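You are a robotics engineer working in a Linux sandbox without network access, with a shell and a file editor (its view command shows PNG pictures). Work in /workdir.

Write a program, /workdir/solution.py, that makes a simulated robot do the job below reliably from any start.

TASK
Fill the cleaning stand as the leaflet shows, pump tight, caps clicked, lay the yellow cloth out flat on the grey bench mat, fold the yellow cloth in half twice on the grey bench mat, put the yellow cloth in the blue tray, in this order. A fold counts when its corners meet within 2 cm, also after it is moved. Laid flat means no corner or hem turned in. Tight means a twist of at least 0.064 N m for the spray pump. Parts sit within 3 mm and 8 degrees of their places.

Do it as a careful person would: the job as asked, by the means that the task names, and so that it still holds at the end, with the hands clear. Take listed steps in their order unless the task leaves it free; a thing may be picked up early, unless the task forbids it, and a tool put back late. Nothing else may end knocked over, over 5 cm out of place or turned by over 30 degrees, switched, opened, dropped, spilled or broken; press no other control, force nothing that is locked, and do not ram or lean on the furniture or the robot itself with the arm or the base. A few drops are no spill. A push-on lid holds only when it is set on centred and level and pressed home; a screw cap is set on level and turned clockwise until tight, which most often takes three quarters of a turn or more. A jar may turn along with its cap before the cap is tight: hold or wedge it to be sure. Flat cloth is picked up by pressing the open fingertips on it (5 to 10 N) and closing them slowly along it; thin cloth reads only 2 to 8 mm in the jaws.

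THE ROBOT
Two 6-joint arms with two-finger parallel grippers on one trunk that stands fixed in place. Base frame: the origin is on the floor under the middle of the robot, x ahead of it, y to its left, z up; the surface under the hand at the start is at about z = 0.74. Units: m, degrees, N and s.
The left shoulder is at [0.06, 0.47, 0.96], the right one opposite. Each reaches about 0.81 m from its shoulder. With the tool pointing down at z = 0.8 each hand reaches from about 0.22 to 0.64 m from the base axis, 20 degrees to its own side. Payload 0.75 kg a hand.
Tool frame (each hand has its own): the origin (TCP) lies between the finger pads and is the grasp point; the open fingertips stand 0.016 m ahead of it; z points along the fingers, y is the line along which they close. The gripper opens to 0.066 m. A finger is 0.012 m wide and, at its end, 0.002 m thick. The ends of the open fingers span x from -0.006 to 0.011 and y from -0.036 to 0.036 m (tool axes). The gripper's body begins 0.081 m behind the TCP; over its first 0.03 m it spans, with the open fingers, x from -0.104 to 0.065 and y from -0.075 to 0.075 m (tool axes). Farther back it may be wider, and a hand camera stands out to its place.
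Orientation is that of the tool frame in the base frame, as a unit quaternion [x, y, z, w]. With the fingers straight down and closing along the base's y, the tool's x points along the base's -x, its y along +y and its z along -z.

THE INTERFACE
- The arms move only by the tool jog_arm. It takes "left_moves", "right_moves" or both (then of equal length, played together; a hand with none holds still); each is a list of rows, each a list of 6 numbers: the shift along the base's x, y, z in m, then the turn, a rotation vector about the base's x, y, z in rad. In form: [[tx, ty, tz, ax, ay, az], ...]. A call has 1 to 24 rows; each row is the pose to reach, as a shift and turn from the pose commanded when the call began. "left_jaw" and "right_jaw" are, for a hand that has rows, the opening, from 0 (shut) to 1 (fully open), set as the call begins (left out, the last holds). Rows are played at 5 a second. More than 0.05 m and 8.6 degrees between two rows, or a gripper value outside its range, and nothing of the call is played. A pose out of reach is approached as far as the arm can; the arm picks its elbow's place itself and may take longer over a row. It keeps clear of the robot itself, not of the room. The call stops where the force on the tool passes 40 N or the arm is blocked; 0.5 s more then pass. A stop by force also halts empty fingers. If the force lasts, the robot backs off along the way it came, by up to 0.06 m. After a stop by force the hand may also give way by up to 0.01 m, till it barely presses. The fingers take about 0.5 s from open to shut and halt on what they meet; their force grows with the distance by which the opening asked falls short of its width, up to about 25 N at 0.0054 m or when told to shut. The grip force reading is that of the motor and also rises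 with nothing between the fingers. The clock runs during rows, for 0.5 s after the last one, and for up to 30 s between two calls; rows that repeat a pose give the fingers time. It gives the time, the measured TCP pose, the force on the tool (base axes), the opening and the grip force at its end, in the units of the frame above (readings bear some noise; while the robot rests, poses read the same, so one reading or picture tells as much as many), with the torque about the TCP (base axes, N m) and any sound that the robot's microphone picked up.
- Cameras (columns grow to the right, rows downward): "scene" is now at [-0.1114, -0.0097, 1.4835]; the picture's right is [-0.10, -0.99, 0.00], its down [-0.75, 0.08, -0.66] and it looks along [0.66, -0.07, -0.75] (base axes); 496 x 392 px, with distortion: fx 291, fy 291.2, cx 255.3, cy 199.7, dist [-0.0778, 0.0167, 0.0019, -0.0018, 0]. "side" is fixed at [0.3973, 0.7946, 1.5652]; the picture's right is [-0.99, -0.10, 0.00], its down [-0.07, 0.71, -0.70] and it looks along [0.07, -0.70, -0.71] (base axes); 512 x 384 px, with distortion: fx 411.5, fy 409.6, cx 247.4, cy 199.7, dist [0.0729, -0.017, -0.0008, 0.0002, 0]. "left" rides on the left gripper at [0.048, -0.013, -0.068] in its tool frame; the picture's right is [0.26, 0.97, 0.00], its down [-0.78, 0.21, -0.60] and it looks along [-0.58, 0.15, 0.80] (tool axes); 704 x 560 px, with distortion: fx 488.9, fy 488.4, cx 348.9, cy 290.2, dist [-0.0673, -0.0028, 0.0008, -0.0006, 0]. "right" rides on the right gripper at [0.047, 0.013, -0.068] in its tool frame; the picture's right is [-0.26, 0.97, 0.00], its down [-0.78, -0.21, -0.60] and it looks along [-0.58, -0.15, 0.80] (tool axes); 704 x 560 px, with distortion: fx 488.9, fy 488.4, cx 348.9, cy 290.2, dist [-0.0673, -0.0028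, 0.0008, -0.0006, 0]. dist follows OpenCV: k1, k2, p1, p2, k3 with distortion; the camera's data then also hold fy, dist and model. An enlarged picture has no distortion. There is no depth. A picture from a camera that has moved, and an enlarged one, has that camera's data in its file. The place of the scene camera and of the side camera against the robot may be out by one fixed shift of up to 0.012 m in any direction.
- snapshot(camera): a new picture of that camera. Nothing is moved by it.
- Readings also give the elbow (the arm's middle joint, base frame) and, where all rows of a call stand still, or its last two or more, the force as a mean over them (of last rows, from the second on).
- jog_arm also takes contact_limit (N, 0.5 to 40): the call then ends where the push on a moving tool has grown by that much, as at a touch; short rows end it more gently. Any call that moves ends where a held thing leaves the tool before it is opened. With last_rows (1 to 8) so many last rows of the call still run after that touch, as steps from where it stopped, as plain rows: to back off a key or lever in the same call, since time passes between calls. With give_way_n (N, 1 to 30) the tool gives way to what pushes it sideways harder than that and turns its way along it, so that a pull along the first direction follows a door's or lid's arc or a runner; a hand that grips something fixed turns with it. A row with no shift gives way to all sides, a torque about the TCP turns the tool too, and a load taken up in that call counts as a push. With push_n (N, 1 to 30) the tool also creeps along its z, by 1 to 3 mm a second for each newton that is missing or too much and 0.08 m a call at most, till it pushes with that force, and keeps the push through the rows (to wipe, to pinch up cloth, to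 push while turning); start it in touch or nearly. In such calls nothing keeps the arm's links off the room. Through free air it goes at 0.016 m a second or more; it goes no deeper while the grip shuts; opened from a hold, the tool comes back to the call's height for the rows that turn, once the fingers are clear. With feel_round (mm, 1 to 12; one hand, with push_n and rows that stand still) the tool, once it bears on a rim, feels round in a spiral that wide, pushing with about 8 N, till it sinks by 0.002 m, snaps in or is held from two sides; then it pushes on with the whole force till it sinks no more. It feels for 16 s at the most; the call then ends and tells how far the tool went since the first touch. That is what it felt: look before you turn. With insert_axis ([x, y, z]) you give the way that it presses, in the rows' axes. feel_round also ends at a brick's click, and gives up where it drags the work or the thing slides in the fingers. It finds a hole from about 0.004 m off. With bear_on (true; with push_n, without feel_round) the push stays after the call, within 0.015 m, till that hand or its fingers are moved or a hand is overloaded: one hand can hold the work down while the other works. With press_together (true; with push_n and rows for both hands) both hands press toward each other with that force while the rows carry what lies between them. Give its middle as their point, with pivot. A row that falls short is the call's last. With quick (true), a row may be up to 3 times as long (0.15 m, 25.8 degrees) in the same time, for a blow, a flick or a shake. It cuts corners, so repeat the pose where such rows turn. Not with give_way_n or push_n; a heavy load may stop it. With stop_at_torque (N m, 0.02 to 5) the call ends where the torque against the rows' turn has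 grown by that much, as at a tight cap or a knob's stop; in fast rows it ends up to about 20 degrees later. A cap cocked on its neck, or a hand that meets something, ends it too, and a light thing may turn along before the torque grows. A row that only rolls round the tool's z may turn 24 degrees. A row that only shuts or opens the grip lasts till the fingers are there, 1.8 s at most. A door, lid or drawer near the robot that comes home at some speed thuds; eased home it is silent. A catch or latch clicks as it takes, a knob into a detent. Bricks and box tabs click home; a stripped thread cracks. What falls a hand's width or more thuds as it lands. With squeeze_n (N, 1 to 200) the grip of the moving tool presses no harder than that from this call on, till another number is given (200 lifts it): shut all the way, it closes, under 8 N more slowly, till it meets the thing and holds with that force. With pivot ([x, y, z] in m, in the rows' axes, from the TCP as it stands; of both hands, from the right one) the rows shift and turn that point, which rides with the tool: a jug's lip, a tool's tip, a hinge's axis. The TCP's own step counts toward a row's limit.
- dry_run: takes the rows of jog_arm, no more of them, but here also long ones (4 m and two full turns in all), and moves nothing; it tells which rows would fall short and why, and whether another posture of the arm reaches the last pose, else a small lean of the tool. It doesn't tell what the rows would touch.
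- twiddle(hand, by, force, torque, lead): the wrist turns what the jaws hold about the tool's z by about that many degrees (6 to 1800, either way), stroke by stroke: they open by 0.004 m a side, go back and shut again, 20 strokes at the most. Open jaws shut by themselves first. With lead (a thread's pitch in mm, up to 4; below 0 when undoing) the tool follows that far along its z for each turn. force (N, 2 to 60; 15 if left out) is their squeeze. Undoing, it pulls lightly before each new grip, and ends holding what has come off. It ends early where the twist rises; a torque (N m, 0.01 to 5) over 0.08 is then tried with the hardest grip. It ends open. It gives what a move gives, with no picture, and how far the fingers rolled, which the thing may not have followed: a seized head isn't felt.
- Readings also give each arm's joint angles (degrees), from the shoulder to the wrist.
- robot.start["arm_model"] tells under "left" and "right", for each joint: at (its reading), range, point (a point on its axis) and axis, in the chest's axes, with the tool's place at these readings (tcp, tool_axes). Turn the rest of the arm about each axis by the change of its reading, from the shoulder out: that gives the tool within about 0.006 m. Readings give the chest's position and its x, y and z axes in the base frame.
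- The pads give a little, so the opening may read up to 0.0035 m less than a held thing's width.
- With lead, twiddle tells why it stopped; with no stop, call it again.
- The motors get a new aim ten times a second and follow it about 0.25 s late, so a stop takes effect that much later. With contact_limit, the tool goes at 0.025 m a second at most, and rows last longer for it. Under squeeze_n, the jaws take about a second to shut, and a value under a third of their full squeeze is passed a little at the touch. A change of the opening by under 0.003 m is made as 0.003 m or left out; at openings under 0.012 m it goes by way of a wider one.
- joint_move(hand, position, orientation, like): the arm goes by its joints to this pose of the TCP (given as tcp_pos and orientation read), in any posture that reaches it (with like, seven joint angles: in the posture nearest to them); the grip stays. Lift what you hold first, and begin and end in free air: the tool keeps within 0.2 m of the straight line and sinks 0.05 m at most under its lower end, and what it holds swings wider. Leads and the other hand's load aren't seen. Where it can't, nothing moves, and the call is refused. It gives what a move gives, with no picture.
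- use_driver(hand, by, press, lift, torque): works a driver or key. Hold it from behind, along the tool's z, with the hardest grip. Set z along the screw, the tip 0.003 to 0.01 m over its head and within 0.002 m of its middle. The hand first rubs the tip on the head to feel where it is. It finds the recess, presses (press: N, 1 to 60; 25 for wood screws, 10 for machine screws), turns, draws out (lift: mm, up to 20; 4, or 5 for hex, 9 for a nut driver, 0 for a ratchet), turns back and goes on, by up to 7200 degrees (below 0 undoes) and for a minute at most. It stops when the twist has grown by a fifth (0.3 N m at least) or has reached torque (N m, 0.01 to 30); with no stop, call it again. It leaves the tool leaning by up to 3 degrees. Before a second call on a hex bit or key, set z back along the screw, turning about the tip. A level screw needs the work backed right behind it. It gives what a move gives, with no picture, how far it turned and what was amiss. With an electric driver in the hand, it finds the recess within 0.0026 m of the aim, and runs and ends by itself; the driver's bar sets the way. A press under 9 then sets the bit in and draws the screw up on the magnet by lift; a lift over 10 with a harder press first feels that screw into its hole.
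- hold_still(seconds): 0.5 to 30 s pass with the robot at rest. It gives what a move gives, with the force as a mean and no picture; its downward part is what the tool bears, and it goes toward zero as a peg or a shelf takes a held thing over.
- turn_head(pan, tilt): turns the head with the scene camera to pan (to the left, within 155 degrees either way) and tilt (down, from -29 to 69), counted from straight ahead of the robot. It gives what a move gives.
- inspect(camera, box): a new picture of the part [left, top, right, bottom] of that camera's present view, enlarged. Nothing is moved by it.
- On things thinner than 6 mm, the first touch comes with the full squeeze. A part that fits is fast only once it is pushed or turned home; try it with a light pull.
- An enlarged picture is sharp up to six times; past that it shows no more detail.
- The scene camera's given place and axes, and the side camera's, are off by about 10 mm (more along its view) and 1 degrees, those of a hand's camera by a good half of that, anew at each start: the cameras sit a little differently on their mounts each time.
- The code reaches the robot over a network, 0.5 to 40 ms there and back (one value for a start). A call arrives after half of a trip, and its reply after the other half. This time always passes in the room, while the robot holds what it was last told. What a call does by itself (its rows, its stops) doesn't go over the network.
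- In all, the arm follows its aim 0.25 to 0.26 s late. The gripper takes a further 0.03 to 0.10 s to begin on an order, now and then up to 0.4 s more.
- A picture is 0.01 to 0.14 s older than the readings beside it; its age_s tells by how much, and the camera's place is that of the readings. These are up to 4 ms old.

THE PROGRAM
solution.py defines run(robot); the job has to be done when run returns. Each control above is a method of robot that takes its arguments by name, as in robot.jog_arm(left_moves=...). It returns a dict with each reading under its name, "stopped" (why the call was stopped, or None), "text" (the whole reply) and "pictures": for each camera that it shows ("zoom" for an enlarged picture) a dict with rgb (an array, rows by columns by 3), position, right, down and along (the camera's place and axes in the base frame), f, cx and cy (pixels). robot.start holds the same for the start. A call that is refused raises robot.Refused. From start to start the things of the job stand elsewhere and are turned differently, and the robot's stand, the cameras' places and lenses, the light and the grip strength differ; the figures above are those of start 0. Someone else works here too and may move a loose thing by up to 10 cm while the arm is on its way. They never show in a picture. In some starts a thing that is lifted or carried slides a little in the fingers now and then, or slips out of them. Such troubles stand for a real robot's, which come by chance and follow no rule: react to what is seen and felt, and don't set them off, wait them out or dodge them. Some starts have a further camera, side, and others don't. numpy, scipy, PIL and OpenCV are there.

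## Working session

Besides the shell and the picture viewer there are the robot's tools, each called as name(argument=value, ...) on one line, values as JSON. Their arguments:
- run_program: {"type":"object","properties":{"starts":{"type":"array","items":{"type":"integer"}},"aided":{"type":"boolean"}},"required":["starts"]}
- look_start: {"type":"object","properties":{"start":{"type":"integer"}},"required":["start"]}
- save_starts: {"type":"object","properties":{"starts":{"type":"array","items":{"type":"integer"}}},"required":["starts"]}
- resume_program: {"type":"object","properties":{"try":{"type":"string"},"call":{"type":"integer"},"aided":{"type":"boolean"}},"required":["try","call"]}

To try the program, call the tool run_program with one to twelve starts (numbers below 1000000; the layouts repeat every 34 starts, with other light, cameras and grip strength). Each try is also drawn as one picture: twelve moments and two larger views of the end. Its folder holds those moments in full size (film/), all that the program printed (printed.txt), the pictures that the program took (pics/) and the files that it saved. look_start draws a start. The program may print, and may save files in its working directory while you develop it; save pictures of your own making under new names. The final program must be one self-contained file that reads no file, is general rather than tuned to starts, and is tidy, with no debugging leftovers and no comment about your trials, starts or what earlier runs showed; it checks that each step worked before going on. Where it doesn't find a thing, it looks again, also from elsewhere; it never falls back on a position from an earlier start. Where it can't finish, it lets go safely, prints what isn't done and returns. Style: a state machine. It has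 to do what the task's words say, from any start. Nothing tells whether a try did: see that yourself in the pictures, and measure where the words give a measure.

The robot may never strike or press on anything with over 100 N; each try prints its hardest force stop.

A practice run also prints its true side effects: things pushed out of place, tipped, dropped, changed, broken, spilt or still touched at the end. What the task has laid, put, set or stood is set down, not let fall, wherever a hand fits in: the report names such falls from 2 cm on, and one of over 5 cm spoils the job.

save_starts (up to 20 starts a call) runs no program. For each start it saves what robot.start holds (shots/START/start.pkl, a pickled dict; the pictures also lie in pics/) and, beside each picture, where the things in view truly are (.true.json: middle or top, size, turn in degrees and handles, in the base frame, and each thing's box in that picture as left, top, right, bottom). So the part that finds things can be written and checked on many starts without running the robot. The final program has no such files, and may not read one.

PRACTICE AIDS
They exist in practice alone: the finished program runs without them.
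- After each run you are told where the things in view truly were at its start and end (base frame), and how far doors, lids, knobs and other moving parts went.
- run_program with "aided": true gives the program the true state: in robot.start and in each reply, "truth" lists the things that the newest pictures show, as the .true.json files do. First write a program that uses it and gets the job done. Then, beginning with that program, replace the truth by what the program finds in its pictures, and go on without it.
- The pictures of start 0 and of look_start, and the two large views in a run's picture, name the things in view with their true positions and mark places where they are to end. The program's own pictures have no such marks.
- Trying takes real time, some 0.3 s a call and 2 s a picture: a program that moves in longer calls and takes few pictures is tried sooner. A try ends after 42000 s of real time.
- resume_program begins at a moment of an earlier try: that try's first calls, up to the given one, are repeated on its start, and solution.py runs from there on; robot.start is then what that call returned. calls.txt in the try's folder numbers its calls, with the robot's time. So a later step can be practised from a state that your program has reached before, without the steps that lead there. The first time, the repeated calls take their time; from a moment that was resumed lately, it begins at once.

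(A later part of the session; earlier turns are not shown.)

```bash
cd /workdir/dev; cat t_tr.py; cat e9.py; cat e10.py; cat dv.py; cat mk.py
```

```text
import sys,glob,pickle
from dv import *
np.set_printoptions(precision=0,suppress=True,linewidth=220)
def trials(run):
    for d in sorted(glob.glob(f'/workdir/runs/{run}_start*')):
        try: f=open(d+'/trials.pkl','rb')
        except OSError: continue
        while True:
            try: r=pickle.load(f)
            except EOFError: break
            r['dir']=d.split('/')[-1]; yield r
if __name__=='__main__':
  for r in sorted(trials(sys.argv[1]),key=lambda r:(r['layers'],r['variant'])):
    if r['layers']!=1: continue
    E={e['tag']:e for e in r['ev']}; S=[e for e in r['ev'] if e['tag']=='sight']; way=r['way']; al=np.cross(UP,way); F=np.array([al,way,UP])*1e3
    H,Ly=r['held'],r['ly']; cf,ca=E['folded']['C'],E['after']['C']
    want=np.array([al*0.009+way*(0.006*s+r['over']) for s in (1,-1)])
    err=(ca[H]-ca[Ly]-want)@F.T; tip=np.array([E['folded']['tips'][h][0]-r['goal'][h] for h in HANDS])@F.T
    T=np.array([E['folded']['tips'][h][0] for h in HANDS])-r['bias']
    fl=np.array([r['flap'][h] for h in HANDS])*1e3; rel=(ca[H]-T)@F.T; rel[:,0]+=fl[:,1]; rel[:,1]-=fl[:,0]
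    st=[(E['taken']['C'][i][2]-E['taken']['tips'][h][0][2])*1e3>12 for h,i in zip(HANDS,H)]
    print(r['dir'][9:],'v',r['variant'],'o%d'%(r['over']>0),''.join('HS'[int(x)] for x in st),'err',err[:,:2].ravel(),'tiperr',tip.ravel(),'c-tip',rel[:,:2].ravel(),'z',ca[H,2]*1e3-740,'lymv',((cf[Ly]-S[0]['C'][Ly])@F.T)[:,:2].ravel(),((ca[Ly]-cf[Ly])@F.T)[:,:2].ravel())
exec(open('/workdir/dev/e_common.py').read())
exec(open('/workdir/dev/e_probe.py').read())
def exp(robot):
    global JOB
    JOB=Job(robot); JOB.run()
exec(open('/workdir/dev/e9.py').read())
def TC(): return np.array(TAP.truth['yellow cloth']['own_corners'])
class XFolder(Folder):
    over,variant,trials=0,0,0
    def shoot(s,tag,cams=('scene',)):
        pts=np.array([s.tip(h).p for h in HANDS]+list(at_height(p,TABLE) for p in TC()))
        ns=[]
        for c in cams: s.cell.view(c,*((pts,0.07) if c=='scene' else ())); ns.append(TAP.n)
        s.rec['ev'].append(dict(tag=tag,n=ns,C=TC(),tips={h:(s.tip(h).p,s.tip(h).R) for h in HANDS},w={h:s.cell.arms[h].width for h in HANDS}))
    def take_corners(s,quad,pinches):
        along,inward=unit(quad[1]-quad[0]),pinches['left'].inward; layers=pinches['left'].layers
        near=s.peek(pinches); C=TC(); n=TAP.n
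        corners=[s.sight_corner(h,near[h],pinches[h],c,unit(inward+along*SIDE[h])) for h,c in zip(HANDS,quad)]
        if layers==1:
            if not s.rec.get('held'):
                s.held=[int(length((C-c)[:,:2]).argmin()) for c in corners]; rest=[i for i in range(4) if i not in s.held]
                s.ly=[rest[int(length(C[rest]-C[i]).argmin())] for i in s.held]
            s.bias=np.array([at_height(c-C[i],0) for c,i in zip(corners,s.held)]); note('  bias',s.bias*1e3)
        else:
            P=C[[s.held[0],s.ly[0]]]; b=at_height(inward*(P@inward).min()+along*(P@along).max(),TABLE+0.008)+s.bias[1]
            pinches['right'].shift(b-corners[1]); note('  bounding',(b-corners[1])*1e3); corners[1]=b; s.side=corners[0]-corners[1]
        s.rec.update(held=s.held,ly=s.ly,layers=layers,bias=s.bias,corners=corners,C0=C,peek=n,inward=inward)
        s.take(pinches)
        for p,c in zip(pinches.values(),corners): p.flap,p.beside=(p.pinned-c)@inward,(p.pinned-c)@along
        s.rec['flap']={h:(p.flap,p.beside) for h,p in pinches.items()}
        note("  flaps",{h:(p.flap*1e3,p.beside*1e3,s.cell.arms[h].width*1e3) for h,p in pinches.items()})
        s.shoot('taken')
    def sight_ends(s,guesses,way,reach,layers):
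        s.shoot('sight',('scene',) if s.over and s.trials>1 else ('scene','left','right')); C=TC()
        if layers==1: e=C[s.ly]+s.bias
        else:
            P=C[[s.held[1],s.ly[1]]]; al=-unit(at_height(s.side,0)); w=np.cross(UP,al)
            b=at_height(w*(P@w).max()+al*(P@al).max(),TABLE+0.008)+s.bias[1]; e=np.array([b+s.side,b])
        s.rec['ev'][-1].update(guess=guesses,ends=e)
        return e+folding_way(e,layers)*s.over
    def on_arc(s,pinches,ends,angle):
        layers,along=pinches['left'].layers,unit(ends[1]-ends[0])
        way,low,tips=folding_way(ends,layers),(0.017,0.029,0.021,0.023)[s.variant]+(0.008 if layers==2 else -0.005 if s.over else 0),{}
        for (hand,pinch),end in zip(pinches.items(),ends):
            radius=CLOTH_SIDE/2-pinch.flap+s.over/2
            lead=(along*LEAD+way*SIDE[hand]*LEAD_ASIDE)*(layers==1)*(1+np.cos(angle))/2
            back=pinch.flap-FLAP_LOSS[layers]+radius*(1-np.cos(angle))
            tips[hand]=at_height(end+along*pinch.beside+lead-way*back,TABLE+low+(radius-low)*np.sin(angle))
        s.rec['goal']=tips; s.rec['way']=way
        P=s.posed(pinches,tips,wrap(bearing(np.cross(UP,along))-bearing(pinches['left'].inward)),upright=layers==1)
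        if s.over:
            T=P['left']*TIP; P['left']=Pose(T.p,turn(np.cross(way,UP)*max(0,20*DEG-np.arcsin(T.R[:,2]@way)))@T.R)*TIP.inverse()
        return P
    def release(s,way):
        A=s.cell.arms; v=s.variant
        if v==0: return s.let_go(way*0.015)
        s.holding=[]
        if v==2:
            out={h:A[h].pose.R[:,1]*np.sign(A[h].pose.R[:,1]@way) for h in HANDS}
            s.cell.play({h:A[h].aims_along([A[h].pose.shifted(out[h]*d) for d in (0.007,0.014,0.014)]) for h in HANDS},{h:A[h].width+0.028 for h in HANDS},squeeze_n=200)
        else: s.cell.grip({h:A[h].width+(0.024 if v==1 else 0.05) for h in HANDS},2,squeeze_n=200)
        s.shoot('opened')
        s.sweep([{h:s.shifted_hold(h,way*0.008*(v==1)+UP*r) for h in HANDS} for r in (0.025,0.07)],0.02)
    def land(s,pinches,waypoints,ends):
        layers=pinches['left'].layers
        s.sweep(waypoints[:-4],0.025); s.sweep(waypoints[-4:],0.015)
        for reach,angles in ((0.06,[90]),(0.025,[70,50,30]),(0.015,[15,0])):
            ends=s.sight_ends(ends,folding_way(ends,layers),reach,layers)
            s.sweep([s.on_arc(pinches,ends,a*DEG) for a in angles],0.013)
        s.shoot('folded',('scene',) if s.over else ('scene','left','right'))
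        s.open_sides[layers-1]=way=folding_way(ends,layers); s.release(way)
        s.shoot('after',('scene',) if s.over else ('scene','left','right'))
        s.rec.update(variant=s.variant,over=s.over); pickle.dump(s.rec,open('trials.pkl','ab')); note('  TRIAL',layers,s.variant,s.over)
    def fold(s,quad,pinches,waypoints,ends):
        layers=pinches['left'].layers; note('  FOLD',layers,ends); s.rec=dict(ev=[])
        s.take_corners(quad,pinches)
        while layers==1 and s.trials<6 and TAP.t<900:
            s.over,s.variant=0.042,(S+s.trials)%4; s.trials+=1
            e=np.array([[ends[0][0],-0.028,TABLE],[ends[0][0]+0.3,-0.028,TABLE]])
            turning=wrap(np.pi/2-bearing(pinches['left'].inward))
            s.land(pinches,waypoints[:-5]+s.half_lay(pinches,e,turning),e)
            quad=TC()[s.held]+s.bias; quad=np.array([at_height(p,TABLE+LAYER) for p in quad]); al=unit(quad[1]-quad[0])
            pinches={h:Pinch(c+al*SIDE[h]*BESIDE,np.cross(UP,al),BITE,1) for h,c in zip(HANDS,quad)}
            s.plan_pinches(pinches,15); note('  repinch',[(round(p.yaw/DEG),round(angle_between(p.tool.R[:,2],-UP)/DEG)) for p in pinches.values()]); s.rec=dict(ev=[],held=s.held)
            s.take_corners(quad,pinches)
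            turning=wrap(bearing(ends[1]-ends[0])-bearing(al))
            waypoints=[s.posed(pinches,{h:p.spot+p.inward*x+UP*z for h,p in pinches.items()}) for x,z in ((0.07,0.13),(0.1,0.26))]+s.half_lay(pinches,ends,turning)
        s.over,s.variant=0,1+(S+layers)%3
        s.land(pinches,waypoints,ends)
        if layers==2:
            c=TC().mean(0)
            for yaw in (0,50,100,150):
                try:
                    P=looking_at('right',c-heading(yaw*DEG)*0.06+UP*0.13,yaw*DEG,c)
                    if within_reach('right',P) and s.bench.arm_room('right',P,JAW_SPAN,['cloth'])>0.01:
                        s.park(['left']); s.travel({'right':P},JAW_SPAN); s.cell.view('right'); note('  STACKPIC',yaw)
                except Trouble as t: note('  nopic',t)
def exp(robot):
    global JOB
    JOB=Job(robot); JOB.folder=XFolder(JOB.bench); MOST_TRIES.update(spread=12,fold=4,stow=2)
    may=JOB.may_try; JOB.may_try=lambda a,n=None: may(a,n) and TAP.t<1250
    JOB.run()
_probe=probe
def probe(tag,name=None):
    if tag not in ('twist','taken'): _probe(tag,name)
"""offline helpers: views from a run's log"""
import build,pickle,cv2,numpy as np
from harness import read_log
from mont import mont
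sol=build.load(); globals().update({k:v for k,v in sol.__dict__.items() if not k.startswith('__')})
class Run:
    def __init__(s,name,cal=None):
        s.dir='/workdir/runs/'+name; s.L=read_log(s.dir); s.cal=Calibration(); s.cal.values=pickle.load(open(cal or s.dir+'/cal.pkl','rb'))
        s.q=[]; q={}; s.T=[]; T={}; s.w=[]; w={}
        for n,e in s.L:
            for h in HANDS:
                if h+'_tcp_pos' in e: q[h]=read_joints(h,e); w[h]=e[h+'_grip_width']
            for t in e.get('truth',[]): T[t['name']]=t
            s.q.append(dict(q)); s.T.append(dict(T)); s.w.append(dict(w))
    def tool(s,n,h): return forward(h,s.q[n][h]+s.cal.offsets(h))
    def view(s,n):
        e=s.L[n][1]; cam=e['args']['camera']; p=dict(list(e['pics'].values())[0]); p['rgb']=np.ascontiguousarray(cv2.imread(s.dir+'/img/%04d.png'%n)[...,::-1])
        bs=given_pose(p) if cam=='scene' else s.q[n][cam]; return View(p,cam,bs,s.cal.camera_pose(cam,bs))
    def shots(s): return [n for n,(name,e) in enumerate(s.L) if name in('snapshot','inspect')]
def draw(im,v,pts,col=(0,0,255),closed=False,k=1):
    cv2.polylines(im,[np.rint(((v.project(np.asarray(pts))+0.5)*k-0.5)*16).astype(np.int32)],closed,col,1,cv2.LINE_AA,4)
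def bgr(v,k=1,g=1):
    im=np.ascontiguousarray((255*(v.rgb[...,::-1]/255)**g).astype(np.uint8)); return im if k==1 else cv2.resize(im,None,fx=k,fy=k,interpolation=cv2.INTER_CUBIC)
def masked(R,n):
    v=R.view(n); P=[]
    for h in HANDS:
        p=arm_pieces(h,R.q[n][h]+R.cal.offsets(h),R.w[n][h]); P+=p[:6] if h==v.camera else p
    hide_pieces(v,P); return v
def dots(im,v,th,col=(0,0,255),k=1,others=()):
    for p in (v.project(th.edges(v,others)[0])+0.5)*k-0.5: cv2.circle(im,tuple(np.rint(p*16).astype(int)),10,col,-1,cv2.LINE_AA,4)

def shape_of(n): return PARTS[n].shape if n in PARTS else FIXTURES[n][0] if n in FIXTURES else POST if n=='post' else LEAFLET
def restored(f):
    b=Bench(None); d=pickle.load(open(f,'rb')); b.things={n:Thing(shape_of(n),Pose(*v)) for n,v in d['things'].items()}; b.mounted=d['mounted']; b.mat=d['mat']; b.heap=d['heap']; return b
"""mk.py exp.py -> solution.py = parts + experiment (which defines exp(robot))"""
import sys,build
src=build.source().replace('def run(robot)','def run_job(robot)')
src+='\n\nimport sys,traceback,pickle,time\nsys.path.insert(0,"/workdir/dev")\nfrom harness import Tap\ncv2.setNumThreads(1)\n'+open(sys.argv[1]).read()+'''
def run(robot):
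    global note,TAP
    TAP=Tap(robot); note=TAP.note
    try: exp(TAP)
    except Exception: note(traceback.format_exc())
    TAP.end()
'''
open('/workdir/solution.py','w').write(src); compile(src,'solution.py','exec')
```

```bash
cd /workdir/dev; python3 t_tr.py 016; cat t_land.py; cat t_f2.py; python3 t_f2.py 016
```

```text
35 v 0 o1 HH err [ 3. 22. -4. 21.] tiperr [-1.  2.  3. -1.  0. -2.] c-tip [ 3. 18. -4. 23.] z [3. 4.] lymv [ 0.  0.  1. -1.] [ 0.  0. -2.  5.]
40 v 0 o1 SS err [ 2. 21. -2. 19.] tiperr [ 0. -1. -2. -0. -1.  2.] c-tip [ 3. 17. -2. 19.] z [7. 5.] lymv [ 1. -0.  0.  4.] [-0. -3.  0.  0.]
55 v 0 o1 HH err [16. 19.  9. -2.] tiperr [ 1. -1. -2. -1. -1. -0.] c-tip [17. 16.  6. -3.] z [3. 6.] lymv [-0. -4. -6. -4.] [ 1. -0.  3.  2.]
67 v 0 o1 SH err [ 5. 20. -1. 13.] tiperr [ 1.  1.  1.  0.  1. -0.] c-tip [ 4. 16. -4.  9.] z [4. 4.] lymv [ 1.  1. -4. -0.] [-1. -2.  2. -1.]
35 v 1 o1 HH err [ 6. 14. -2. 15.] tiperr [ 1.  0. -0. -2. -1. -2.] c-tip [ 5. 12.  2. 17.] z [3. 5.] lymv [0. 0. 2. 3.] [ 0.  0.  1. -1.]
55 v 1 o1 HH err [11. 22. -0. 10.] tiperr [ 3. -2. -1. -3. -1. -3.] c-tip [ 8. 23.  3.  9.] z [3. 3.] lymv [ 0.  0.  1. -0.] [0. 0. 0. 0.]
57 v 1 o1 HS err [ 3. 16. -3.  4.] tiperr [ 1.  0. -2.  0.  0. -5.] c-tip [ 2. 12. -2.  1.] z [4. 3.] lymv [0. 0. 0. 0.] [ 0.  0.  1. -1.]
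61 v 1 o1 HH err [ 5. 16. -4. -0.] tiperr [ 4. -2. -2. -4. -1. -3.] c-tip [ 1. 16. -1. -1.] z [3. 3.] lymv [0. 0. 0. 0.] [0. 0. 0. 0.]
46 v 2 o1 HH err [ 7. 30.  0. 19.] tiperr [ 3. -1.  1. -0.  1. -3.] c-tip [ 3. 28.  1. 17.] z [3. 3.] lymv [ 0.  0.  1. -5.] [-1. -1. -1.  6.]
57 v 2 o1 SH err [ 8. 14.  0. 11.] tiperr [ 3.  1.  1. -1. -1. -0.] c-tip [ 5. 10.  0. 13.] z [4. 4.] lymv [ 1. -2.  0.  9.] [-0. -1. -1.  1.]
61 v 2 o1 HH err [15. 22. 11.  3.] tiperr [ 2. -2. -1.  1.  1.  0.] c-tip [12. 21.  8. -0.] z [3. 3.] lymv [ 1. -6.  1.  6.] [ 0.  0. -3.  0.]
74 v 2 o1 HH err [10. 32.  1. 21.] tiperr [ 2. -1. -1. -1. -1. -0.] c-tip [ 8. 30.  2. 19.] z [3. 4.] lymv [ 0.  0. -0. -3.] [-0. -1.  1.  3.]
35 v 3 o1 HH err [ 5. 17. -5. 19.] tiperr [ 3.  1. -0. -2.  1. -4.] c-tip [-1.  5. -3. 16.] z [3. 3.] lymv [-1. -1. -0.  2.] [-2. -8.  1. -1.]
46 v 3 o1 HH err [ 2. 18. -3. 19.] tiperr [ 4. -1. -1. -3. -2. -2.] c-tip [-3. 11. -2. 19.] z [4. 3.] lymv [0. 0. 0. 0.] [-1. -6. -1.  0.]
46 v 3 o0 HH err [ 6. 17. -2. 17.] tiperr [ 3. -2. -1. -1. -0. -2.] c-tip [ 2. 19. -1. 14.] z [6. 8.] lymv [-1. -0. -0.  1.] [-0.  2.  0.  0.]
55 v 3 o1 HS err [ 4. 19. -3. 12.] tiperr [ 0. -1. -2.  0. -0. -2.] c-tip [ 1. 10. -3. 10.] z [4. 6.] lymv [ 1. -3.  2.  1.] [-2. -9. -2.  3.]
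61 v 3 o1 HH err [ 1. 15. -6. 19.] tiperr [ 1. -1. -2. -0.  1. -2.] c-tip [-2.  5. -3. 16.] z [3. 3.] lymv [0. 0. 1. 1.] [-2. -9.  1.  0.]
67 v 3 o1 HH err [ 6. 20.  0. 15.] tiperr [ 1.  1. -0. -0.  1. -4.] c-tip [ 3. 10.  0. 13.] z [4. 3.] lymv [-1. -0.  0. -1.] [-1. -8. -0.  1.]
"""landing geometry of folds: t_land.py RUN"""
import sys,re,glob
from dv import *
def events(d):
    L=open(d+'/notes.txt').read().replace('\n ',' ').split('\n'); out=[]; cur=None
    for l in L:
        m=re.match(r'\[(\d+) ',l)
        if not m: continue
        n=int(m.group(1))
        if ' FOLD ' in l: cur=dict(layers=int(l.split('FOLD')[1].split()[0]),start=n,ends=[])
        elif cur is not None:
            if 'TRUE taken' in l: cur['taken']=n
            if ' pinched' in l: cur['pinched']=n
            if 'TRUE ends' in l: cur['ends'].append(l)
            if 'TRUE folded' in l: cur['folded']=n
            if 'TRUE judge' in l:
                if 'folded' in cur: cur['judge']=n; out.append(cur)
                cur=None
    return out
def C(R,n): return np.array(R.T[n]['yellow cloth']['own_corners'])
np.set_printoptions(precision=0,suppress=True,linewidth=200)
if __name__=='__main__':
  for d in sorted(glob.glob(f'/workdir/runs/{sys.argv[1]}_start*')):
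    ev=events(d)
    if not ev: continue
    R=Run(d.split('/')[-1])
    for e in ev:
        if len(sys.argv)>2 and e['layers']!=int(sys.argv[2]): continue
        c0,ct,cf,cj=[C(R,e[k]) for k in('start','taken','folded','judge')]
        tips={h:R.tool(e['folded'],h)*TIP for h in HANDS}; tt={h:R.tool(e['taken'],h)*TIP for h in HANDS}; tp={h:R.tool(e['pinched'],h)*TIP for h in HANDS}
        if e['layers']==1:
            held=[int(length((c0-tp[h].p)[:,:2]).argmin()) for h in HANDS]; rest=[i for i in range(4) if i not in held]
            ly=[rest[int(length(c0[rest]-c0[i]).argmin())] for i in held]
            along=unit(at_height(cf[ly[1]]-cf[ly[0]],0)); way=np.cross(along,UP); F=np.array([along,way,UP])
            a0=unit(at_height(c0[held[1]]-c0[held[0]],0)); F0=np.array([a0,np.cross(UP,a0),UP])
            print(d[-8:],'skew %.0f'%(bearing(along)/DEG),'hem',round(length(c0[held[0]]-c0[held[1]])*1e3),round(length(c0[ly[0]]-c0[ly[1]])*1e3))
            for h,i,j in zip(HANDS,held,ly):
                z=F@tips[h].R[:,2]; z0=F0@tp[h].R[:,2]
                print('  ',h[0],'pinch tip-c',F0@(tp[h].p-c0[i])*1e3,'lean0 %.0f'%(np.arctan2(z0[0],-z0[2])/DEG),'taken c-tip',F0@(ct[i]-tt[h].p)*1e3,'| lean %.0f %.0f'%(np.arctan2(z[0],-z[2])/DEG,np.arctan2(z[1],-z[2])/DEG),'tip-ly',F@(tips[h].p-cf[j])*1e3,'c-ly',F@(cf[i]-cf[j])*1e3,'after',F@(cj[i]-cj[j])*1e3,'ly moved',(F@(cj[j]-cf[j]))[:2]*1e3)
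        else:
            o=np.argsort(length((c0-tp['right'].p)[:,:2])); O,I=sorted(o[:2],key=lambda i:c0[i,2]); B,T=sorted(o[2:],key=lambda i:c0[i,2])
            way=unit(at_height(c0[B]+c0[T]-c0[O]-c0[I],0)); F=np.array([way,np.cross(way,UP),UP])
            f=lambda v:(F@v)[:2]*1e3
            D=length((cj[:,None]-cj[None])[...,:2])
            print(d[-8:],'I-O0',f(c0[I]-c0[O]),'T-B0',f(c0[T]-c0[B]),'pinch tip-I',f(tp['right'].p-c0[I]),'tip-B',F@(tips['right'].p-cf[B])*1e3,'after(-B): T',f(cj[T]-cj[B]),'I',f(cj[I]-cj[B]),'O',f(cj[O]-cj[B]),'B moved',f(cj[B]-cf[B]),'max',round(D.max()*1e3))
import sys,re,glob,numpy as np
run=sys.argv[1]; which=sys.argv[2]; only=sys.argv[3:] 
for d in sorted(glob.glob(f'/workdir/runs/{run}_start*')):
    if only and d.split('start')[1] not in only: continue
    print('==',d.split('/')[-1])
    L=open(d+'/notes.txt').read().replace('\n ',' ').split('\n')
    on=False
    for l in L:
        if 'FOLD '+which in l: on=True
        if on and not re.search('swept|press|SHAPE',l): print(re.sub(r'\s+',' ',re.sub(r'np.float64\(([-\d.]+?\.\d)\d*\)',r'\1',l)).replace('array','')[:200])
        if on and 'STATE judge' in l: on=FalseTraceback (most recent call last):
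  File "/workdir/dev/t_f2.py", line 2, in <module>
    run=sys.argv[1]; which=sys.argv[2]; only=sys.argv[3:]
                           ~~~~~~~~^^^
IndexError: list index out of range
```

```bash
cd /workdir/dev; python3 t_hist.py 016 | cut -c1-220 | head -120; cat e_probe.py
```

```text
35 |241 J0.33/.34 P|269 J0.98/.97 F1 !cloth is out of reach.|311 J0.59/.57 F2|355 J0.32/.29 stow|377 J0.29/.26 S|395 J0.51/.52 P|424 J1.0/.99 F1 !cloth is out of reach.|460 J0.59/.58 P|489 J0.99/.98 P|518 J1.0/.99 F1 !cl
40  !pump has slipped in th|244 J0.23/.22 P|271 J0.95/.92 P|300 J0.98/.91 P|329 J0.92/.88 P|358 J1.0/.98 F1 !cloth is out of reach.|401 J0.61/.58 F2|448 J0.31/.29 stow|470 J0.46/.43 S !cloth is not where it |477 J0.46/.4
46  !pump has slipped in th|251 J0.36/.36 P|282 J0.98/.94 F1 !cloth is out of reach.|324 J0.61/.58 P|353 J1.0/.97 F1 !cloth is out of reach.|388 J0.61/.57 F2|430 J0.33/.31 stow|452 J0.44/.41 S !cloth is not where it |459
55  !spray pump is not wher|237 J0.35/.36 P|265 J0.99/.96 F1 !cloth is out of reach.|331 J0.57/.56 F2|373 J0.31/.29 stow|395 J0.39/.36 S !cloth is not where it |404 J0.39/.37 P|434 J0.3/.27 P|462 J0.79/.76 P|493 J1.0/.97
57  !held thing left the to !pump has slipped in th !pump has slipped in th|283 J0.23/.23 P !cloth has slipped out |309 J0.25/.24 P|339 J0.99/.96 F1 !cloth is out of reach.|381 J0.57/.55 F2|423 J0.31/.29 stow|445 J0.44/.
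61  !pump has slipped in th|263 J0.25/.26 P|295 J0.99/.97 F1 !cloth is out of reach.|363 J0.59/.57 F2|407 J0.33/.31 stow|429 J0.38/.35 P|462 J0.45/.46 P|491 J0.99/.96 F1 !cloth is out of reach.|527 J0.59/.57 F2|575 J0.28
67  !pump has slipped in th|242 J0.37/.39 P|270 J1.0/.97 F1 !cloth is out of reach.|312 J0.6/.57 F2|354 J0.31/.30 stow|376 J0.3/.27 S|394 J0.44/.44 P|426 J0.98/.95 F1 !cloth is out of reach.|461 J0.58/.56 F2|503 J0.3/.29
73 |223 J0.31/.30 D|241 J0.39/.38 P|273 J0.82/.81 P !force on the tool pass|289 J0.82/.81 P|319 J0.97/.56 S|338 J0.99/.76 P !held thing left the to|362 J0.93/.69 P|392 J0.39/.37 D|408 J0.36/.34 P|438 J0.35/.31 P|465 J0.6
74 |232 J0.23/.23 P|259 J0.98/.94 P !held thing left the to|284 J0.28/.27 P|318 J0.46/.44 D|334 J0.25/.25 P|362 J0.25/.24 S|379 J0.41/.40 P|408 J0.87/.86 P|435 J0.98/.95 F1 !cloth is out of reach.|477 J0.6/.58 S|494 J0.4
def cloth_truth(tag):
    t=TAP.truth.get('yellow cloth')
    if not t: return
    C=np.array(t['own_corners']); D=length(C[:,None]-C[None])
    note('  TRUE',tag,'open',t['lies_open'],'top',t['top_z'],(C*1e3).ravel().round().astype(int),'d01 12 23 30 02 13',(D[[0,1,2,3,0,1],[1,2,3,0,2,3]]*1e3).round().astype(int))
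def probe(tag,name=None):
    c,b=JOB.cell,JOB.bench
    if tag=='survey':
        v=c.calibration.values; pickle.dump(v,open('cal.pkl','wb')); save(b)
        note('  found',[(n[-6:],((t.point(t.shape.height/2)-TAP.truth[n]['centre'])*1e3).round(1).tolist()) for n,t in b.things.items() if n in TAP.truth and n in PARTS],'missing',set(PARTS)-set(b.things))
    elif tag=='twist':
        T=TAP.last['left_wrist_torque']; a=c.arms['left']; lag=(a.aim-a.q)[5]/DEG
        c.view('scene',b.things['spray bottle'].point(0.06),0.07); p,bo=TAP.truth.get('spray pump'),TAP.truth.get('spray bottle')
        if p and bo: note('  TRUE twist Tz',T[2],'lag %.2f'%lag,'pump',p['yaw'],'bottle',bo['yaw'],'rel',(p['yaw']-bo['yaw']+180)%360-180,'z',p['centre'][2],bo['centre'][2],'tilt',p['tilt'],bo['tilt'])
    elif tag=='mounted':
        save(b)
        if TAP.truth: note('  TRUE',name,tru(name),tru(MOUNTS[name][0]))
    elif tag=='judge':
        save(b); cloth_truth(tag)
    elif tag=='ends':
        t=TAP.truth.get('yellow cloth')
        if t: C=np.array(t['own_corners']); note('  TRUE ends',[None if f is None else ((f-C[length((C-f)[:,:2]).argmin()])*1e3).round().astype(int).tolist() for f in name],(C*1e3).ravel().round().astype(int))
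    elif TAP.truth:
        tips=[a.pose.p for h,a in c.arms.items() if h in JOB.folder.holding]
        pts=np.array(tips+[np.array(p) for p in TAP.truth['yellow cloth']['own_corners']]+[at_height(p,TABLE) for p in tips])
        c.view('scene',pts,0.05); cloth_truth(tag)
```

```bash
cd /workdir/dev; python3 t_land.py 015 1 | cut -c1-230; python3 t_land.py 015 2 | cut -c1-230; grep -n "def land" -A22 ../parts_015/p85_cloth.py | head -60; grep -n "def landing" -A22 ../parts_015/p85_cloth.py | head -40
```

```text
_start34 skew 3 hem 293 297
   l pinch tip-c [13. 22.  1.] lean0 0 taken c-tip [-12.  -6.   2.] | lean 13 22 tip-ly [ 24. -42.  12.] c-ly [  6. -38.  10.] after [ 1. -1.  6.] ly moved [-2. -2.]
   r pinch tip-c [-20.  23.  -0.] lean0 -0 taken c-tip [18. -9.  2.] | lean 9 -11 tip-ly [ -9. -37.  10.] c-ly [ -2. -30.  14.] after [ 0. -4.  6.] ly moved [-1.  3.]
_start37 skew 1 hem 295 296
   l pinch tip-c [15. 12. -2.] lean0 -0 taken c-tip [-14.   1.   3.] | lean 18 15 tip-ly [ 15. -37.   7.] c-ly [  6. -36.   6.] after [-5. -3.  5.] ly moved [-2.  1.]
   r pinch tip-c [-18.  12.  -2.] lean0 -0 taken c-tip [16.  1.  3.] | lean -2 -6 tip-ly [-20. -34.  12.] c-ly [ -2. -30.  16.] after [-6.  3.  4.] ly moved [-1. -0.]
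_start39 skew -5 hem 293 291
   l pinch tip-c [16. 14.  1.] lean0 0 taken c-tip [-14.   2.   2.] | lean 18 11 tip-ly [ 14. -39.  13.] c-ly [  5. -38.   9.] after [1. 2. 6.] ly moved [-1. -3.]
   r pinch tip-c [-14.  14.  -0.] lean0 -0 taken c-tip [12.  2.  1.] | lean -6 -5 tip-ly [-15. -32.   9.] c-ly [  2. -31.   7.] after [ 3. -5.  7.] ly moved [-1.  4.]
_start44 skew -1 hem 294 297
   l pinch tip-c [22. 17. -3.] lean0 1 taken c-tip [-17.  -3.  14.] | lean 24 27 tip-ly [ 21. -42.   3.] c-ly [  0. -49.  15.] after [  2. -10.   3.] ly moved [1. 1.]
   r pinch tip-c [-13.  15. -10.] lean0 -0 taken c-tip [ 6. -1. 26.] | lean -8 -2 tip-ly [-13. -42.  19.] c-ly [ -4. -41.  41.] after [ -6. -14.  10.] ly moved [0. 0.]
_start48 skew 3 hem 287 297
   l pinch tip-c [26. 17. -2.] lean0 26 taken c-tip [-18.  -1.  22.] | lean 18 16 tip-ly [ 19. -44.  16.] c-ly [  8. -53.  38.] after [-4. -9. 13.] ly moved [1. 4.]
   r pinch tip-c [-11.  15.  -5.] lean0 20 taken c-tip [-1. -1. 22.] | lean -5 -5 tip-ly [-11. -26.  13.] c-ly [ -3. -27.  34.] after [-7. -0.  8.] ly moved [ 0. -1.]
_start56 skew -1 hem 291 295
   l pinch tip-c [16. 20. -5.] lean0 -0 taken c-tip [ 2. -5. 28.] | lean 26 31 tip-ly [ 24. -33.   8.] c-ly [ 13. -48.  33.] after [11. -1. 12.] ly moved [-1.  6.]
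   r pinch tip-c [-19.  20.   1.] lean0 -0 taken c-tip [16. -6.  2.] | lean -9 -11 tip-ly [-11. -37.  10.] c-ly [ -1. -32.   9.] after [ 2. -8.  6.] ly moved [0. 0.]
_start59 skew -11 hem 294 296
   l pinch tip-c [16. 12. -3.] lean0 10 taken c-tip [-7.  3. 24.] | lean 24 32 tip-ly [ 10. -35.  10.] c-ly [  4. -48.  31.] after [ 3. -3. 13.] ly moved [-1. -3.]
   r pinch tip-c [-15.  12.  -4.] lean0 4 taken c-tip [ 5.  3. 33.] | lean -12 0 tip-ly [-22. -36.  12.] c-ly [ -4. -36.  43.] after [-4. -0.  6.] ly moved [ 1. -0.]
_start65 skew -9 hem 289 296
   l pinch tip-c [17. 15. -0.] lean0 0 taken c-tip [-14.  -0.   3.] | lean 18 10 tip-ly [ 14. -34.   8.] c-ly [  3. -33.   7.] after [-11. -12.   3.] ly moved [-3.  5.]
   r pinch tip-c [-12.  15.  -6.] lean0 -0 taken c-tip [ 9. -0. 18.] | lean -9 -2 tip-ly [-17. -33.  11.] c-ly [ -5. -34.  29.] after [-12.   3.   8.] ly moved [-3.  6.]
_start34 I-O0 [ 1. -1.] T-B0 [ 0. -4.] pinch tip-I [ 23. -19.] tip-B [-31. -22.  20.] after(-B): T [ 1. -3.] I [ 7. -3.] O [-12.   1.] B moved [3. 1.] max 19
_start37 I-O0 [-5. -3.] T-B0 [-6.  3.] pinch tip-I [ 11. -17.] tip-B [-47. -24.  19.] after(-B): T [-7.  3.] I [-1. -2.] O [-30.  -0.] B moved [-2.  2.] max 30
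_start39 I-O0 [1. 2.] T-B0 [ 3. -5.] pinch tip-I [ 13. -18.] tip-B [-38. -19.  19.] after(-B): T [-1. -2.] I [ 1. -6.] O [-18.  -4.] B moved [0. 4.] max 20
_start44 I-O0 [  2. -10.] T-B0 [ -6. -14.] pinch tip-I [ 9. -8.] tip-B [-33. -31.  22.] after(-B): T [ -0. -14.] I [  8. -21.] O [ -6. -12.] B moved [4. 2.] max 22
_start48 I-O0 [-4. -9.] T-B0 [-7. -0.] pinch tip-I [16. -7.] tip-B [-36. -25.  21.] after(-B): T [-9. -1.] I [ 13. -18.] O [-11. -10.] B moved [-3.  2.] max 28
_start56 I-O0 [11. -1.] T-B0 [ 2. -8.] pinch tip-I [  9. -18.] tip-B [-48. -29.  23.] after(-B): T [ 5. -8.] I [-21. -10.] O [-34.  -9.] B moved [3. 4.] max 39
_start65 I-O0 [-11. -11.] T-B0 [-12.   3.] pinch tip-I [ 14. -18.] tip-B [-42. -23.  20.] after(-B): T [-13.   2.] I [-4.  1.] O [-33.   9.] B moved [-1.  2.] max 34
```

```bash
cd /workdir/dev; cat > t_tr2.py <<'E'
import sys
from t_tr import *
for r in trials(sys.argv[1]):
    if r['layers']!=2: continue
    E={e['tag']:e for e in r['ev']}; way=r['way']; F=np.array([way,np.cross(way,UP),UP])*1e3
    H,Ly=r['held'],r['ly']; c0=r['C0']; cf,ca=E['folded']['C'],E['after']['C']
    I,O,T,B=H[0],Ly[0],H[1],Ly[1]
    f=lambda v:(F@v)[:2]
    tip=E['folded']['tips']['right'][0]-r['bias'][1]
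    print(r['dir'][9:],'v',r['variant'],'I-O0',f(c0[I]-c0[O]),'T-B0',f(c0[T]-c0[B]),'flap',np.array(r['flap']['right'])*1e3,'w',np.array(list(E['taken']['w'].values()))*1e3,'tiperr',F@(E['folded']['tips']['right'][0]-r['goal']['right']),'after-B: T',f(ca[T]-ca[B]),'I',f(ca[I]-ca[B]),'O',f(ca[O]-ca[B]),'I-tip',f(ca[I]-tip),'O-tip',f(ca[O]-tip),'z',ca[[B,T,I,O],2]*1e3-740)
E
python3 t_tr2.py 016
```

```text
35 v 2 I-O0 [14. 65.] T-B0 [ 4. 55.] flap [ 37. -16.] w [6. 2.] tiperr [-0. -3.  0.] after-B: T [ 2. 56.] I [21. 48.] O [ 6. -2.] I-tip [59. 12.] O-tip [ 44. -38.] z [ 3.  3.  8. 25.]
40 v 1 I-O0 [ 9. 69.] T-B0 [ 5. 55.] flap [ 33. -16.] w [7. 3.] tiperr [ 0. -1.  1.] after-B: T [ 6. 55.] I [24. 43.] O [ -88. -101.] I-tip [54.  5.] O-tip [ -57. -140.] z [ 3.  4.  6. 33.]
46 v 1 I-O0 [10. 66.] T-B0 [ 5. 55.] flap [ 34. -21.] w [10.  4.] tiperr [ 0. -0. -1.] after-B: T [ 4. 55.] I [30. 49.] O [ 18. -11.] I-tip [63. 16.] O-tip [ 51. -45.] z [ 3.  3.  9. 24.]
55 v 1 I-O0 [23. 68.] T-B0 [17. 35.] flap [ 34. -16.] w [5. 2.] tiperr [ 0. -1. -2.] after-B: T [14. 38.] I [32. 36.] O [ -88. -120.] I-tip [55. 15.] O-tip [ -64. -141.] z [ 3.  3.  8. 36.]
55 v 1 I-O0 [19. 71.] T-B0 [ 8. 46.] flap [ 34. -16.] w [8. 2.] tiperr [ 0. -0. -1.] after-B: T [ 9. 47.] I [27. 38.] O [ 15. -17.] I-tip [55.  8.] O-tip [ 43. -48.] z [ 3.  3.  4. 25.]
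57 v 3 I-O0 [12. 64.] T-B0 [ 6. 40.] flap [ 35. -16.] w [11.  3.] tiperr [ 1. -1. -1.] after-B: T [ 2. 53.] I [16. 44.] O [  1. -16.] I-tip [53.  9.] O-tip [ 37. -51.] z [ 3.  3.  8. 26.]
57 v 3 I-O0 [16. 63.] T-B0 [ 8. 47.] flap [ 35. -16.] w [7. 3.] tiperr [ 1. -1.  0.] after-B: T [ 6. 50.] I [ 9. 45.] O [-100.  -73.] I-tip [41. 13.] O-tip [ -68. -105.] z [ 3.  3. 11. 25.]
61 v 1 I-O0 [19. 72.] T-B0 [17. 40.] flap [ 35. -15.] w [7. 4.] tiperr [ 1.  0. -2.] after-B: T [13. 42.] I [40. 41.] O [ 36. -43.] I-tip [64. 14.] O-tip [ 60. -70.] z [ 2.  3. 11. 15.]
61 v 1 I-O0 [12. 63.] T-B0 [ 5. 55.] flap [ 35. -17.] w [8. 4.] tiperr [-1. -0. -1.] after-B: T [-12.  60.] I [-53.  58.] O [-97. -30.] I-tip [-14.  15.] O-tip [-58. -73.] z [ 6.  3. 31. 30.]
67 v 1 I-O0 [15. 68.] T-B0 [ 9. 51.] flap [ 34. -16.] w [10.  2.] tiperr [ 0. -0. -1.] after-B: T [ 7. 52.] I [25. 46.] O [ 18. -20.] I-tip [56. 11.] O-tip [ 49. -55.] z [ 3.  3.  6. 23.]
67 v 1 I-O0 [12. 69.] T-B0 [ 6. 49.] flap [ 35. -16.] w [7. 2.] tiperr [ 2. -1.  0.] after-B: T [ 7. 51.] I [20. 49.] O [ 13. -19.] I-tip [49. 16.] O-tip [ 42. -52.] z [ 3.  3.  7. 25.]
```

```bash
cd /workdir/dev; cat > t_pk.py <<'E'
import sys
from t_tr import *
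ims=[];lab=[];R=None
for r in list(trials('016'))[:40]:
    if r['dir'] not in ('016_start35','016_start57'): continue
    if R is None or R.dir.split('/')[-1]!=r['dir']: R=Run(r['dir'])
    if len(ims)>=12: break
    if r['layers']==2 or len(ims)<4:
      for n,c in zip((r['peek']-1,r['peek']),r['corners']):
        v=masked(R,n); im=bgr(v,2)
        for p in r['C0']: 
            q=(v.project(p+r['bias'][0 if v.camera=='left' else 1])+0.5)*2; cv2.circle(im,tuple(np.rint(q).astype(int)),3,(0,0,255),-1)
        q=np.rint(v.project(c)*2).astype(int); q=np.clip(q,200,[1408-200,1120-200]); ims.append(im[q[1]-200:q[1]+200,q[0]-200:q[0]+200]); lab.append('%s L%d %s'%(r['dir'][9:],r['layers'],v.camera))
cv2.imwrite('/tmp/m.png',mont(ims,4,400,lab))
E
python3 t_pk.py
```

```text
(no output)
```

View /tmp/m.png

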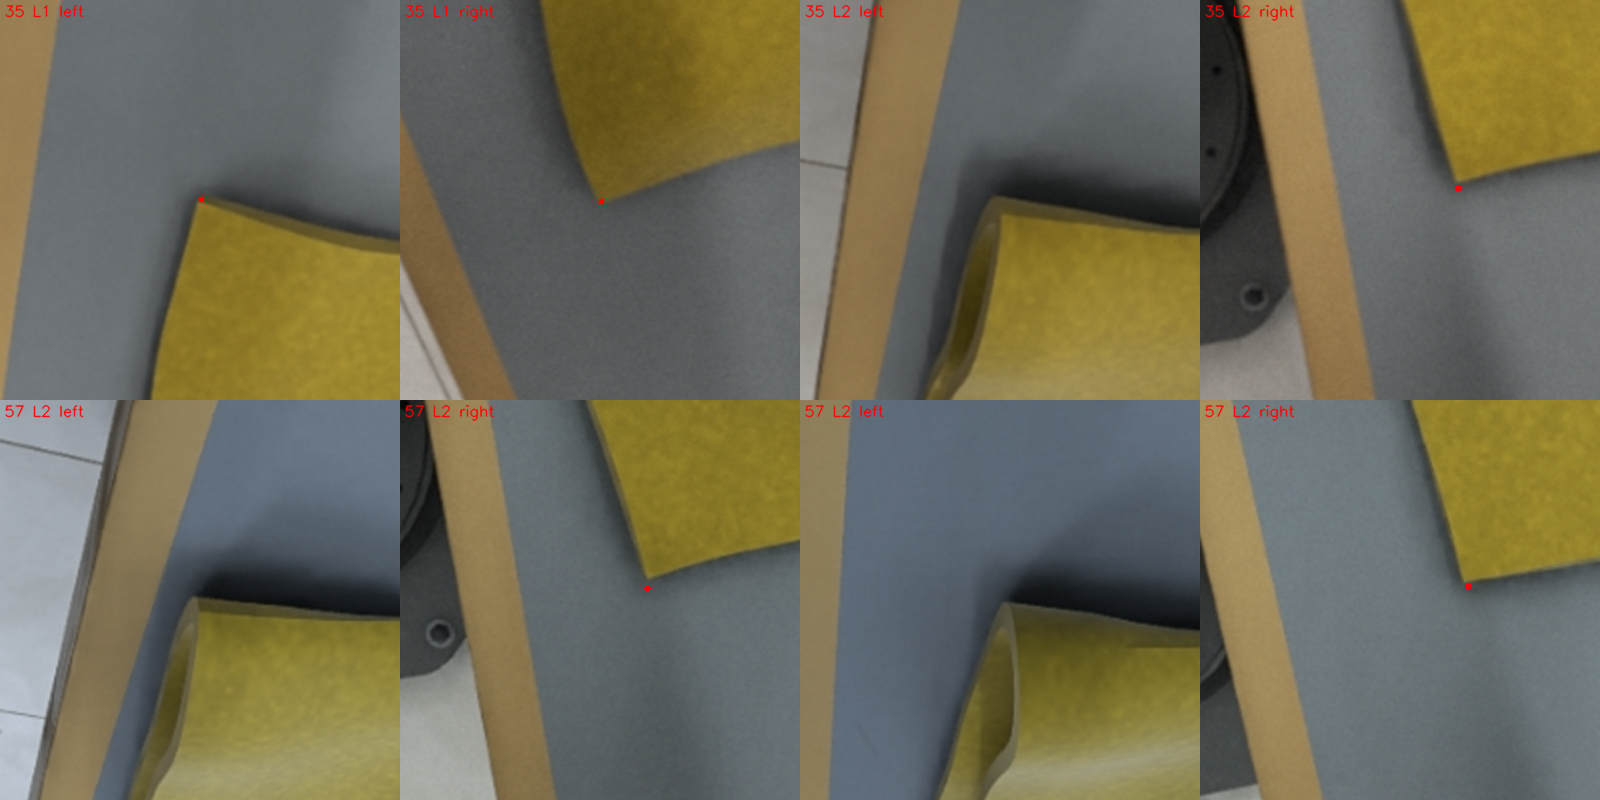

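```bash
cd /workdir/dev; sed -n '/^FLAP_LOSS\|^STACK_BITE/p' ../parts_015/p85_cloth.py; sed -n '/def take_corners/,/def stow/p' ../parts_015/p85_cloth.py | cut -c1-170; python3 t_f2.py 015 2 34 37 56 | cut -c1-200
```

```text
FLAP_LOSS = {1: 0.003, 2: 0.003}  # by how much the hem lands short of where it was pinched, for so many layers
STACK_BITE = 0.052
    def take_corners(self, quad, pinches):
        """Take the near side, and note how far from its corners each hand holds it."""
        along, inward = unit(quad[1] - quad[0]), pinches["left"].inward
        corners = [self.sight_corner(hand, near, pinches[hand], corner, unit(inward + along * SIDE[hand]))
                   for (hand, near), corner in zip(self.peek(pinches).items(), quad)]
        self.take(pinches)
        for pinch, corner in zip(pinches.values(), corners):
            pinch.flap, pinch.beside = (pinch.pinned - corner) @ inward, (pinch.pinned - corner) @ along
        note("  flaps", {h: (p.flap * 1e3, p.beside * 1e3, self.cell.arms[h].width * 1e3) for h, p in pinches.items()})

    def fold(self, quad, pinches, waypoints, ends):
        """Take the near side along the waypoints, then lay its corners on those of the opposite side."""
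        layers = pinches["left"].layers
        sense = -1 if layers == 1 else 1

        def short_of(back, z):
            """Tool poses that far short of where the held corners would come to lie on the ends."""
            tips = {hand: end + along * pinch.beside - way * (pinch.flap - FLAP_LOSS[layers] + back)
                    for (hand, pinch), end in zip(pinches.items(), ends)}
            return self.posed(pinches, {hand: at_height(tip, TABLE + z) for hand, tip in tips.items()},
                              wrap(bearing(along) - bearing(quad[1] - quad[0])), upright=layers == 1)

        note("  FOLD", layers, ends, {h: (bearing(-p.tool.R[:, 0]) / DEG, angle_between(p.tool.R[:, 2], -UP) / DEG) for h, p in pinches.items()})
        self.take_corners(quad, pinches)
        self.sweep(waypoints[:-4], 0.025)
        self.sweep(waypoints[-4:], 0.015)
        landing = [(0.06, 0.08), (0.012, 0.02 + 2 * layers * LAYER), (0, 0.009 + 2 * layers * LAYER)]
        for reach, stations in ((0.06, [(0.125, 0.115)]), (0.025, landing)):
            way = np.cross(UP, unit(ends[1] - ends[0])) * sense
            ends = self.sight_ends(ends, way, reach, layers)
            along = unit(ends[1] - ends[0])
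            way = np.cross(UP, along) * sense
            self.sweep([short_of(*station) for station in stations], 0.013)
        probe("folded")
        self.let_go(way * 0.015)
        self.open_sides[layers - 1] = way

    def stow(self, outline):
== 015_start34
[318 413s] FOLD 2 [[ 0.53 -0.03 0.75] [ 0.53 -0.18 0.75]] {'left': (-91.7, 26.5), 'right': (-82.0, 31.2)}
[321 418s] corner left [1.72 3.64 0. ]
[321 418s] corner right [ 3.92 -1.57 0. ]
[328 427s] pinched [('left', ([ 0.24, -0.42, 0.89]), 0.0109), ('right', ([2.13, 0.9 , 0.62]), 0.0077)]
[330 428s] TRUE taken open 0.46 top 0.808 [ 335 -185 779 593 -186 743 594 -182 749 332 -182 808] d01 12 23 30 02 13 [261 7 269 29 261 269]
[330 428s] flaps {'left': (34.5, 15.9, 10.6), 'right': (34.0, -16.0, 6.4)}
[332 429s] ends ['scene'] [None, ([ 20.58, -10.61])]
[332 429s] TRUE ends [None, [10, 4, -1]] [ 304 -185 829 539 -194 743 540 -190 749 303 -181 858]
[334 429s] ends ('left', 'right') [None, ([ 20.58, -10.61])]
[334 429s] TRUE ends [None, [11, 4, -1]] [ 304 -186 829 538 -194 743 539 -190 749 303 -181 858]
[336 432s] ends ['scene'] [None, ([-1.52, -0.96])]
[336 432s] TRUE ends [None, [9, 3, -1]] [ 385 -192 851 538 -194 743 539 -190 749 381 -188 880]
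[338 432s] ends ('left', 'right') [None, ([-1.52, -0.96])]
[338 432s] TRUE ends [None, [9, 3, -1]] [ 385 -192 851 538 -194 743 539 -190 749 382 -188 880]
[340 435s] TRUE folded open 0.26 top 0.79 [ 508 -189 761 548 -192 744 549 -188 750 506 -186 790] d01 12 23 30 02 13 [44 7 59 29 42 63]
[342 438s] STATE judge_cloth dust blower
== 015_start37
[357 474s] FOLD 2 [[ 0.5 -0.03 0.75] [ 0.5 -0.18 0.75]] {'left': (-108.4, 31.2), 'right': (-69.6, 21.9)}
[360 478s] corner left [2.65 7.01 0. ]
[360 478s] corner right [-0.94 0.76 0. ]
[368 491s] pinched [('left', ([-0.08, -2.32, -2.05]), 0.0061), ('right', ([ 0.14, 0.36, -1.11]), 0.0061)]
[370 493s] TRUE taken open 0.49 top 0.809 [ 280 -174 785 549 -180 744 541 -183 749 277 -176 809] d01 12 23 30 02 13 [272 10 271 24 264 280]
[370 493s] flaps {'left': (33.7, 22.7, 3.4), 'right': (34.2, -21.9, 4.8999999999999995)}
[372 494s] ends ['scene'] [None, ([30.63, -3.85])]
[372 494s] TRUE ends [None, [-3, 1, -1]] [ 291 -175 836 536 -180 744 529 -184 749 288 -177 859]
[374 494s] ends ('left', 'right') [None, ([30.63, -3.85])]
[374 494s] TRUE ends [None, [-3, 1, -1]] [ 291 -175 836 536 -180 744 529 -184 749 288 -178 860]
[376 497s] ends ['scene'] [None, None]
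[376 497s] TRUE ends [None, None] [ 374 -166 858 536 -180 744 529 -184 749 371 -169 882]
[378 497s] ends ('left', 'right') [None, ([-2.41, 1.79])]
[378 497s] TRUE ends [None, [-5, 3, -1]] [ 374 -166 858 536 -180 744 529 -184 749 371 -168 881]
[380 501s] TRUE folded open 0.27 top 0.792 [ 496 -169 768 540 -182 745 533 -185 749 493 -171 792] d01 12 23 30 02 13 [51 9 60 24 45 67]
[382 509s] STATE judge_cloth dust blower
== 015_start56
[434 583s] FOLD 2 [[ 0.51 -0.09 0.75] [ 0.51 -0.23 0.75]] {'left': (-92.6, 26.5), 'right': (-83.0, 31.2)}
[437 588s] corner left [-1.46 -1.36 0. ]
[437 588s] corner right [-1. -0.08 0. ]
[444 601s] pinched [('left', ([ 0.88, -0.44, 0.28]), 0.0094), ('right', ([0.79, 1.48, 1.32]), 0.0066)]
[448 604s] TRUE taken open 0.46 top 0.808 [ 275 -234 794 274 -231 808 538 -230 748 534 -239 743] d01 12 23 30 02 13 [ 14 271 11 264 267 268]
[448 604s] flaps {'left': (35.2, 14.7, 9.4), 'right': (33.7, -15.9, 4.5)}
[450 605s] ends ['scene'] [None, None]
[450 605s] TRUE ends [None, None] [ 292 -232 833 291 -229 847 532 -231 748 527 -240 743]
[452 605s] ends ('left', 'right') [None, None]
[452 605s] TRUE ends [None, None] [ 292 -232 833 291 -229 848 532 -231 748 527 -240 743]
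[454 607s] ends ['scene'] [None, None]
[454 607s] TRUE ends [None, None] [ 351 -222 857 349 -219 872 530 -232 748 525 -240 743]
[456 607s] ends ('left', 'right') [None, None]
[456 607s] TRUE ends [None, None] [ 351 -222 857 350 -218 872 530 -232 748 525 -240 743]
[458 611s] TRUE folded open 0.28 top 0.783 [ 475 -224 768 474 -221 782 536 -230 748 530 -239 743] d01 12 23 30 02 13 [14 71 12 62 64 71]
[460 615s] STATE judge_cloth dust blower
```

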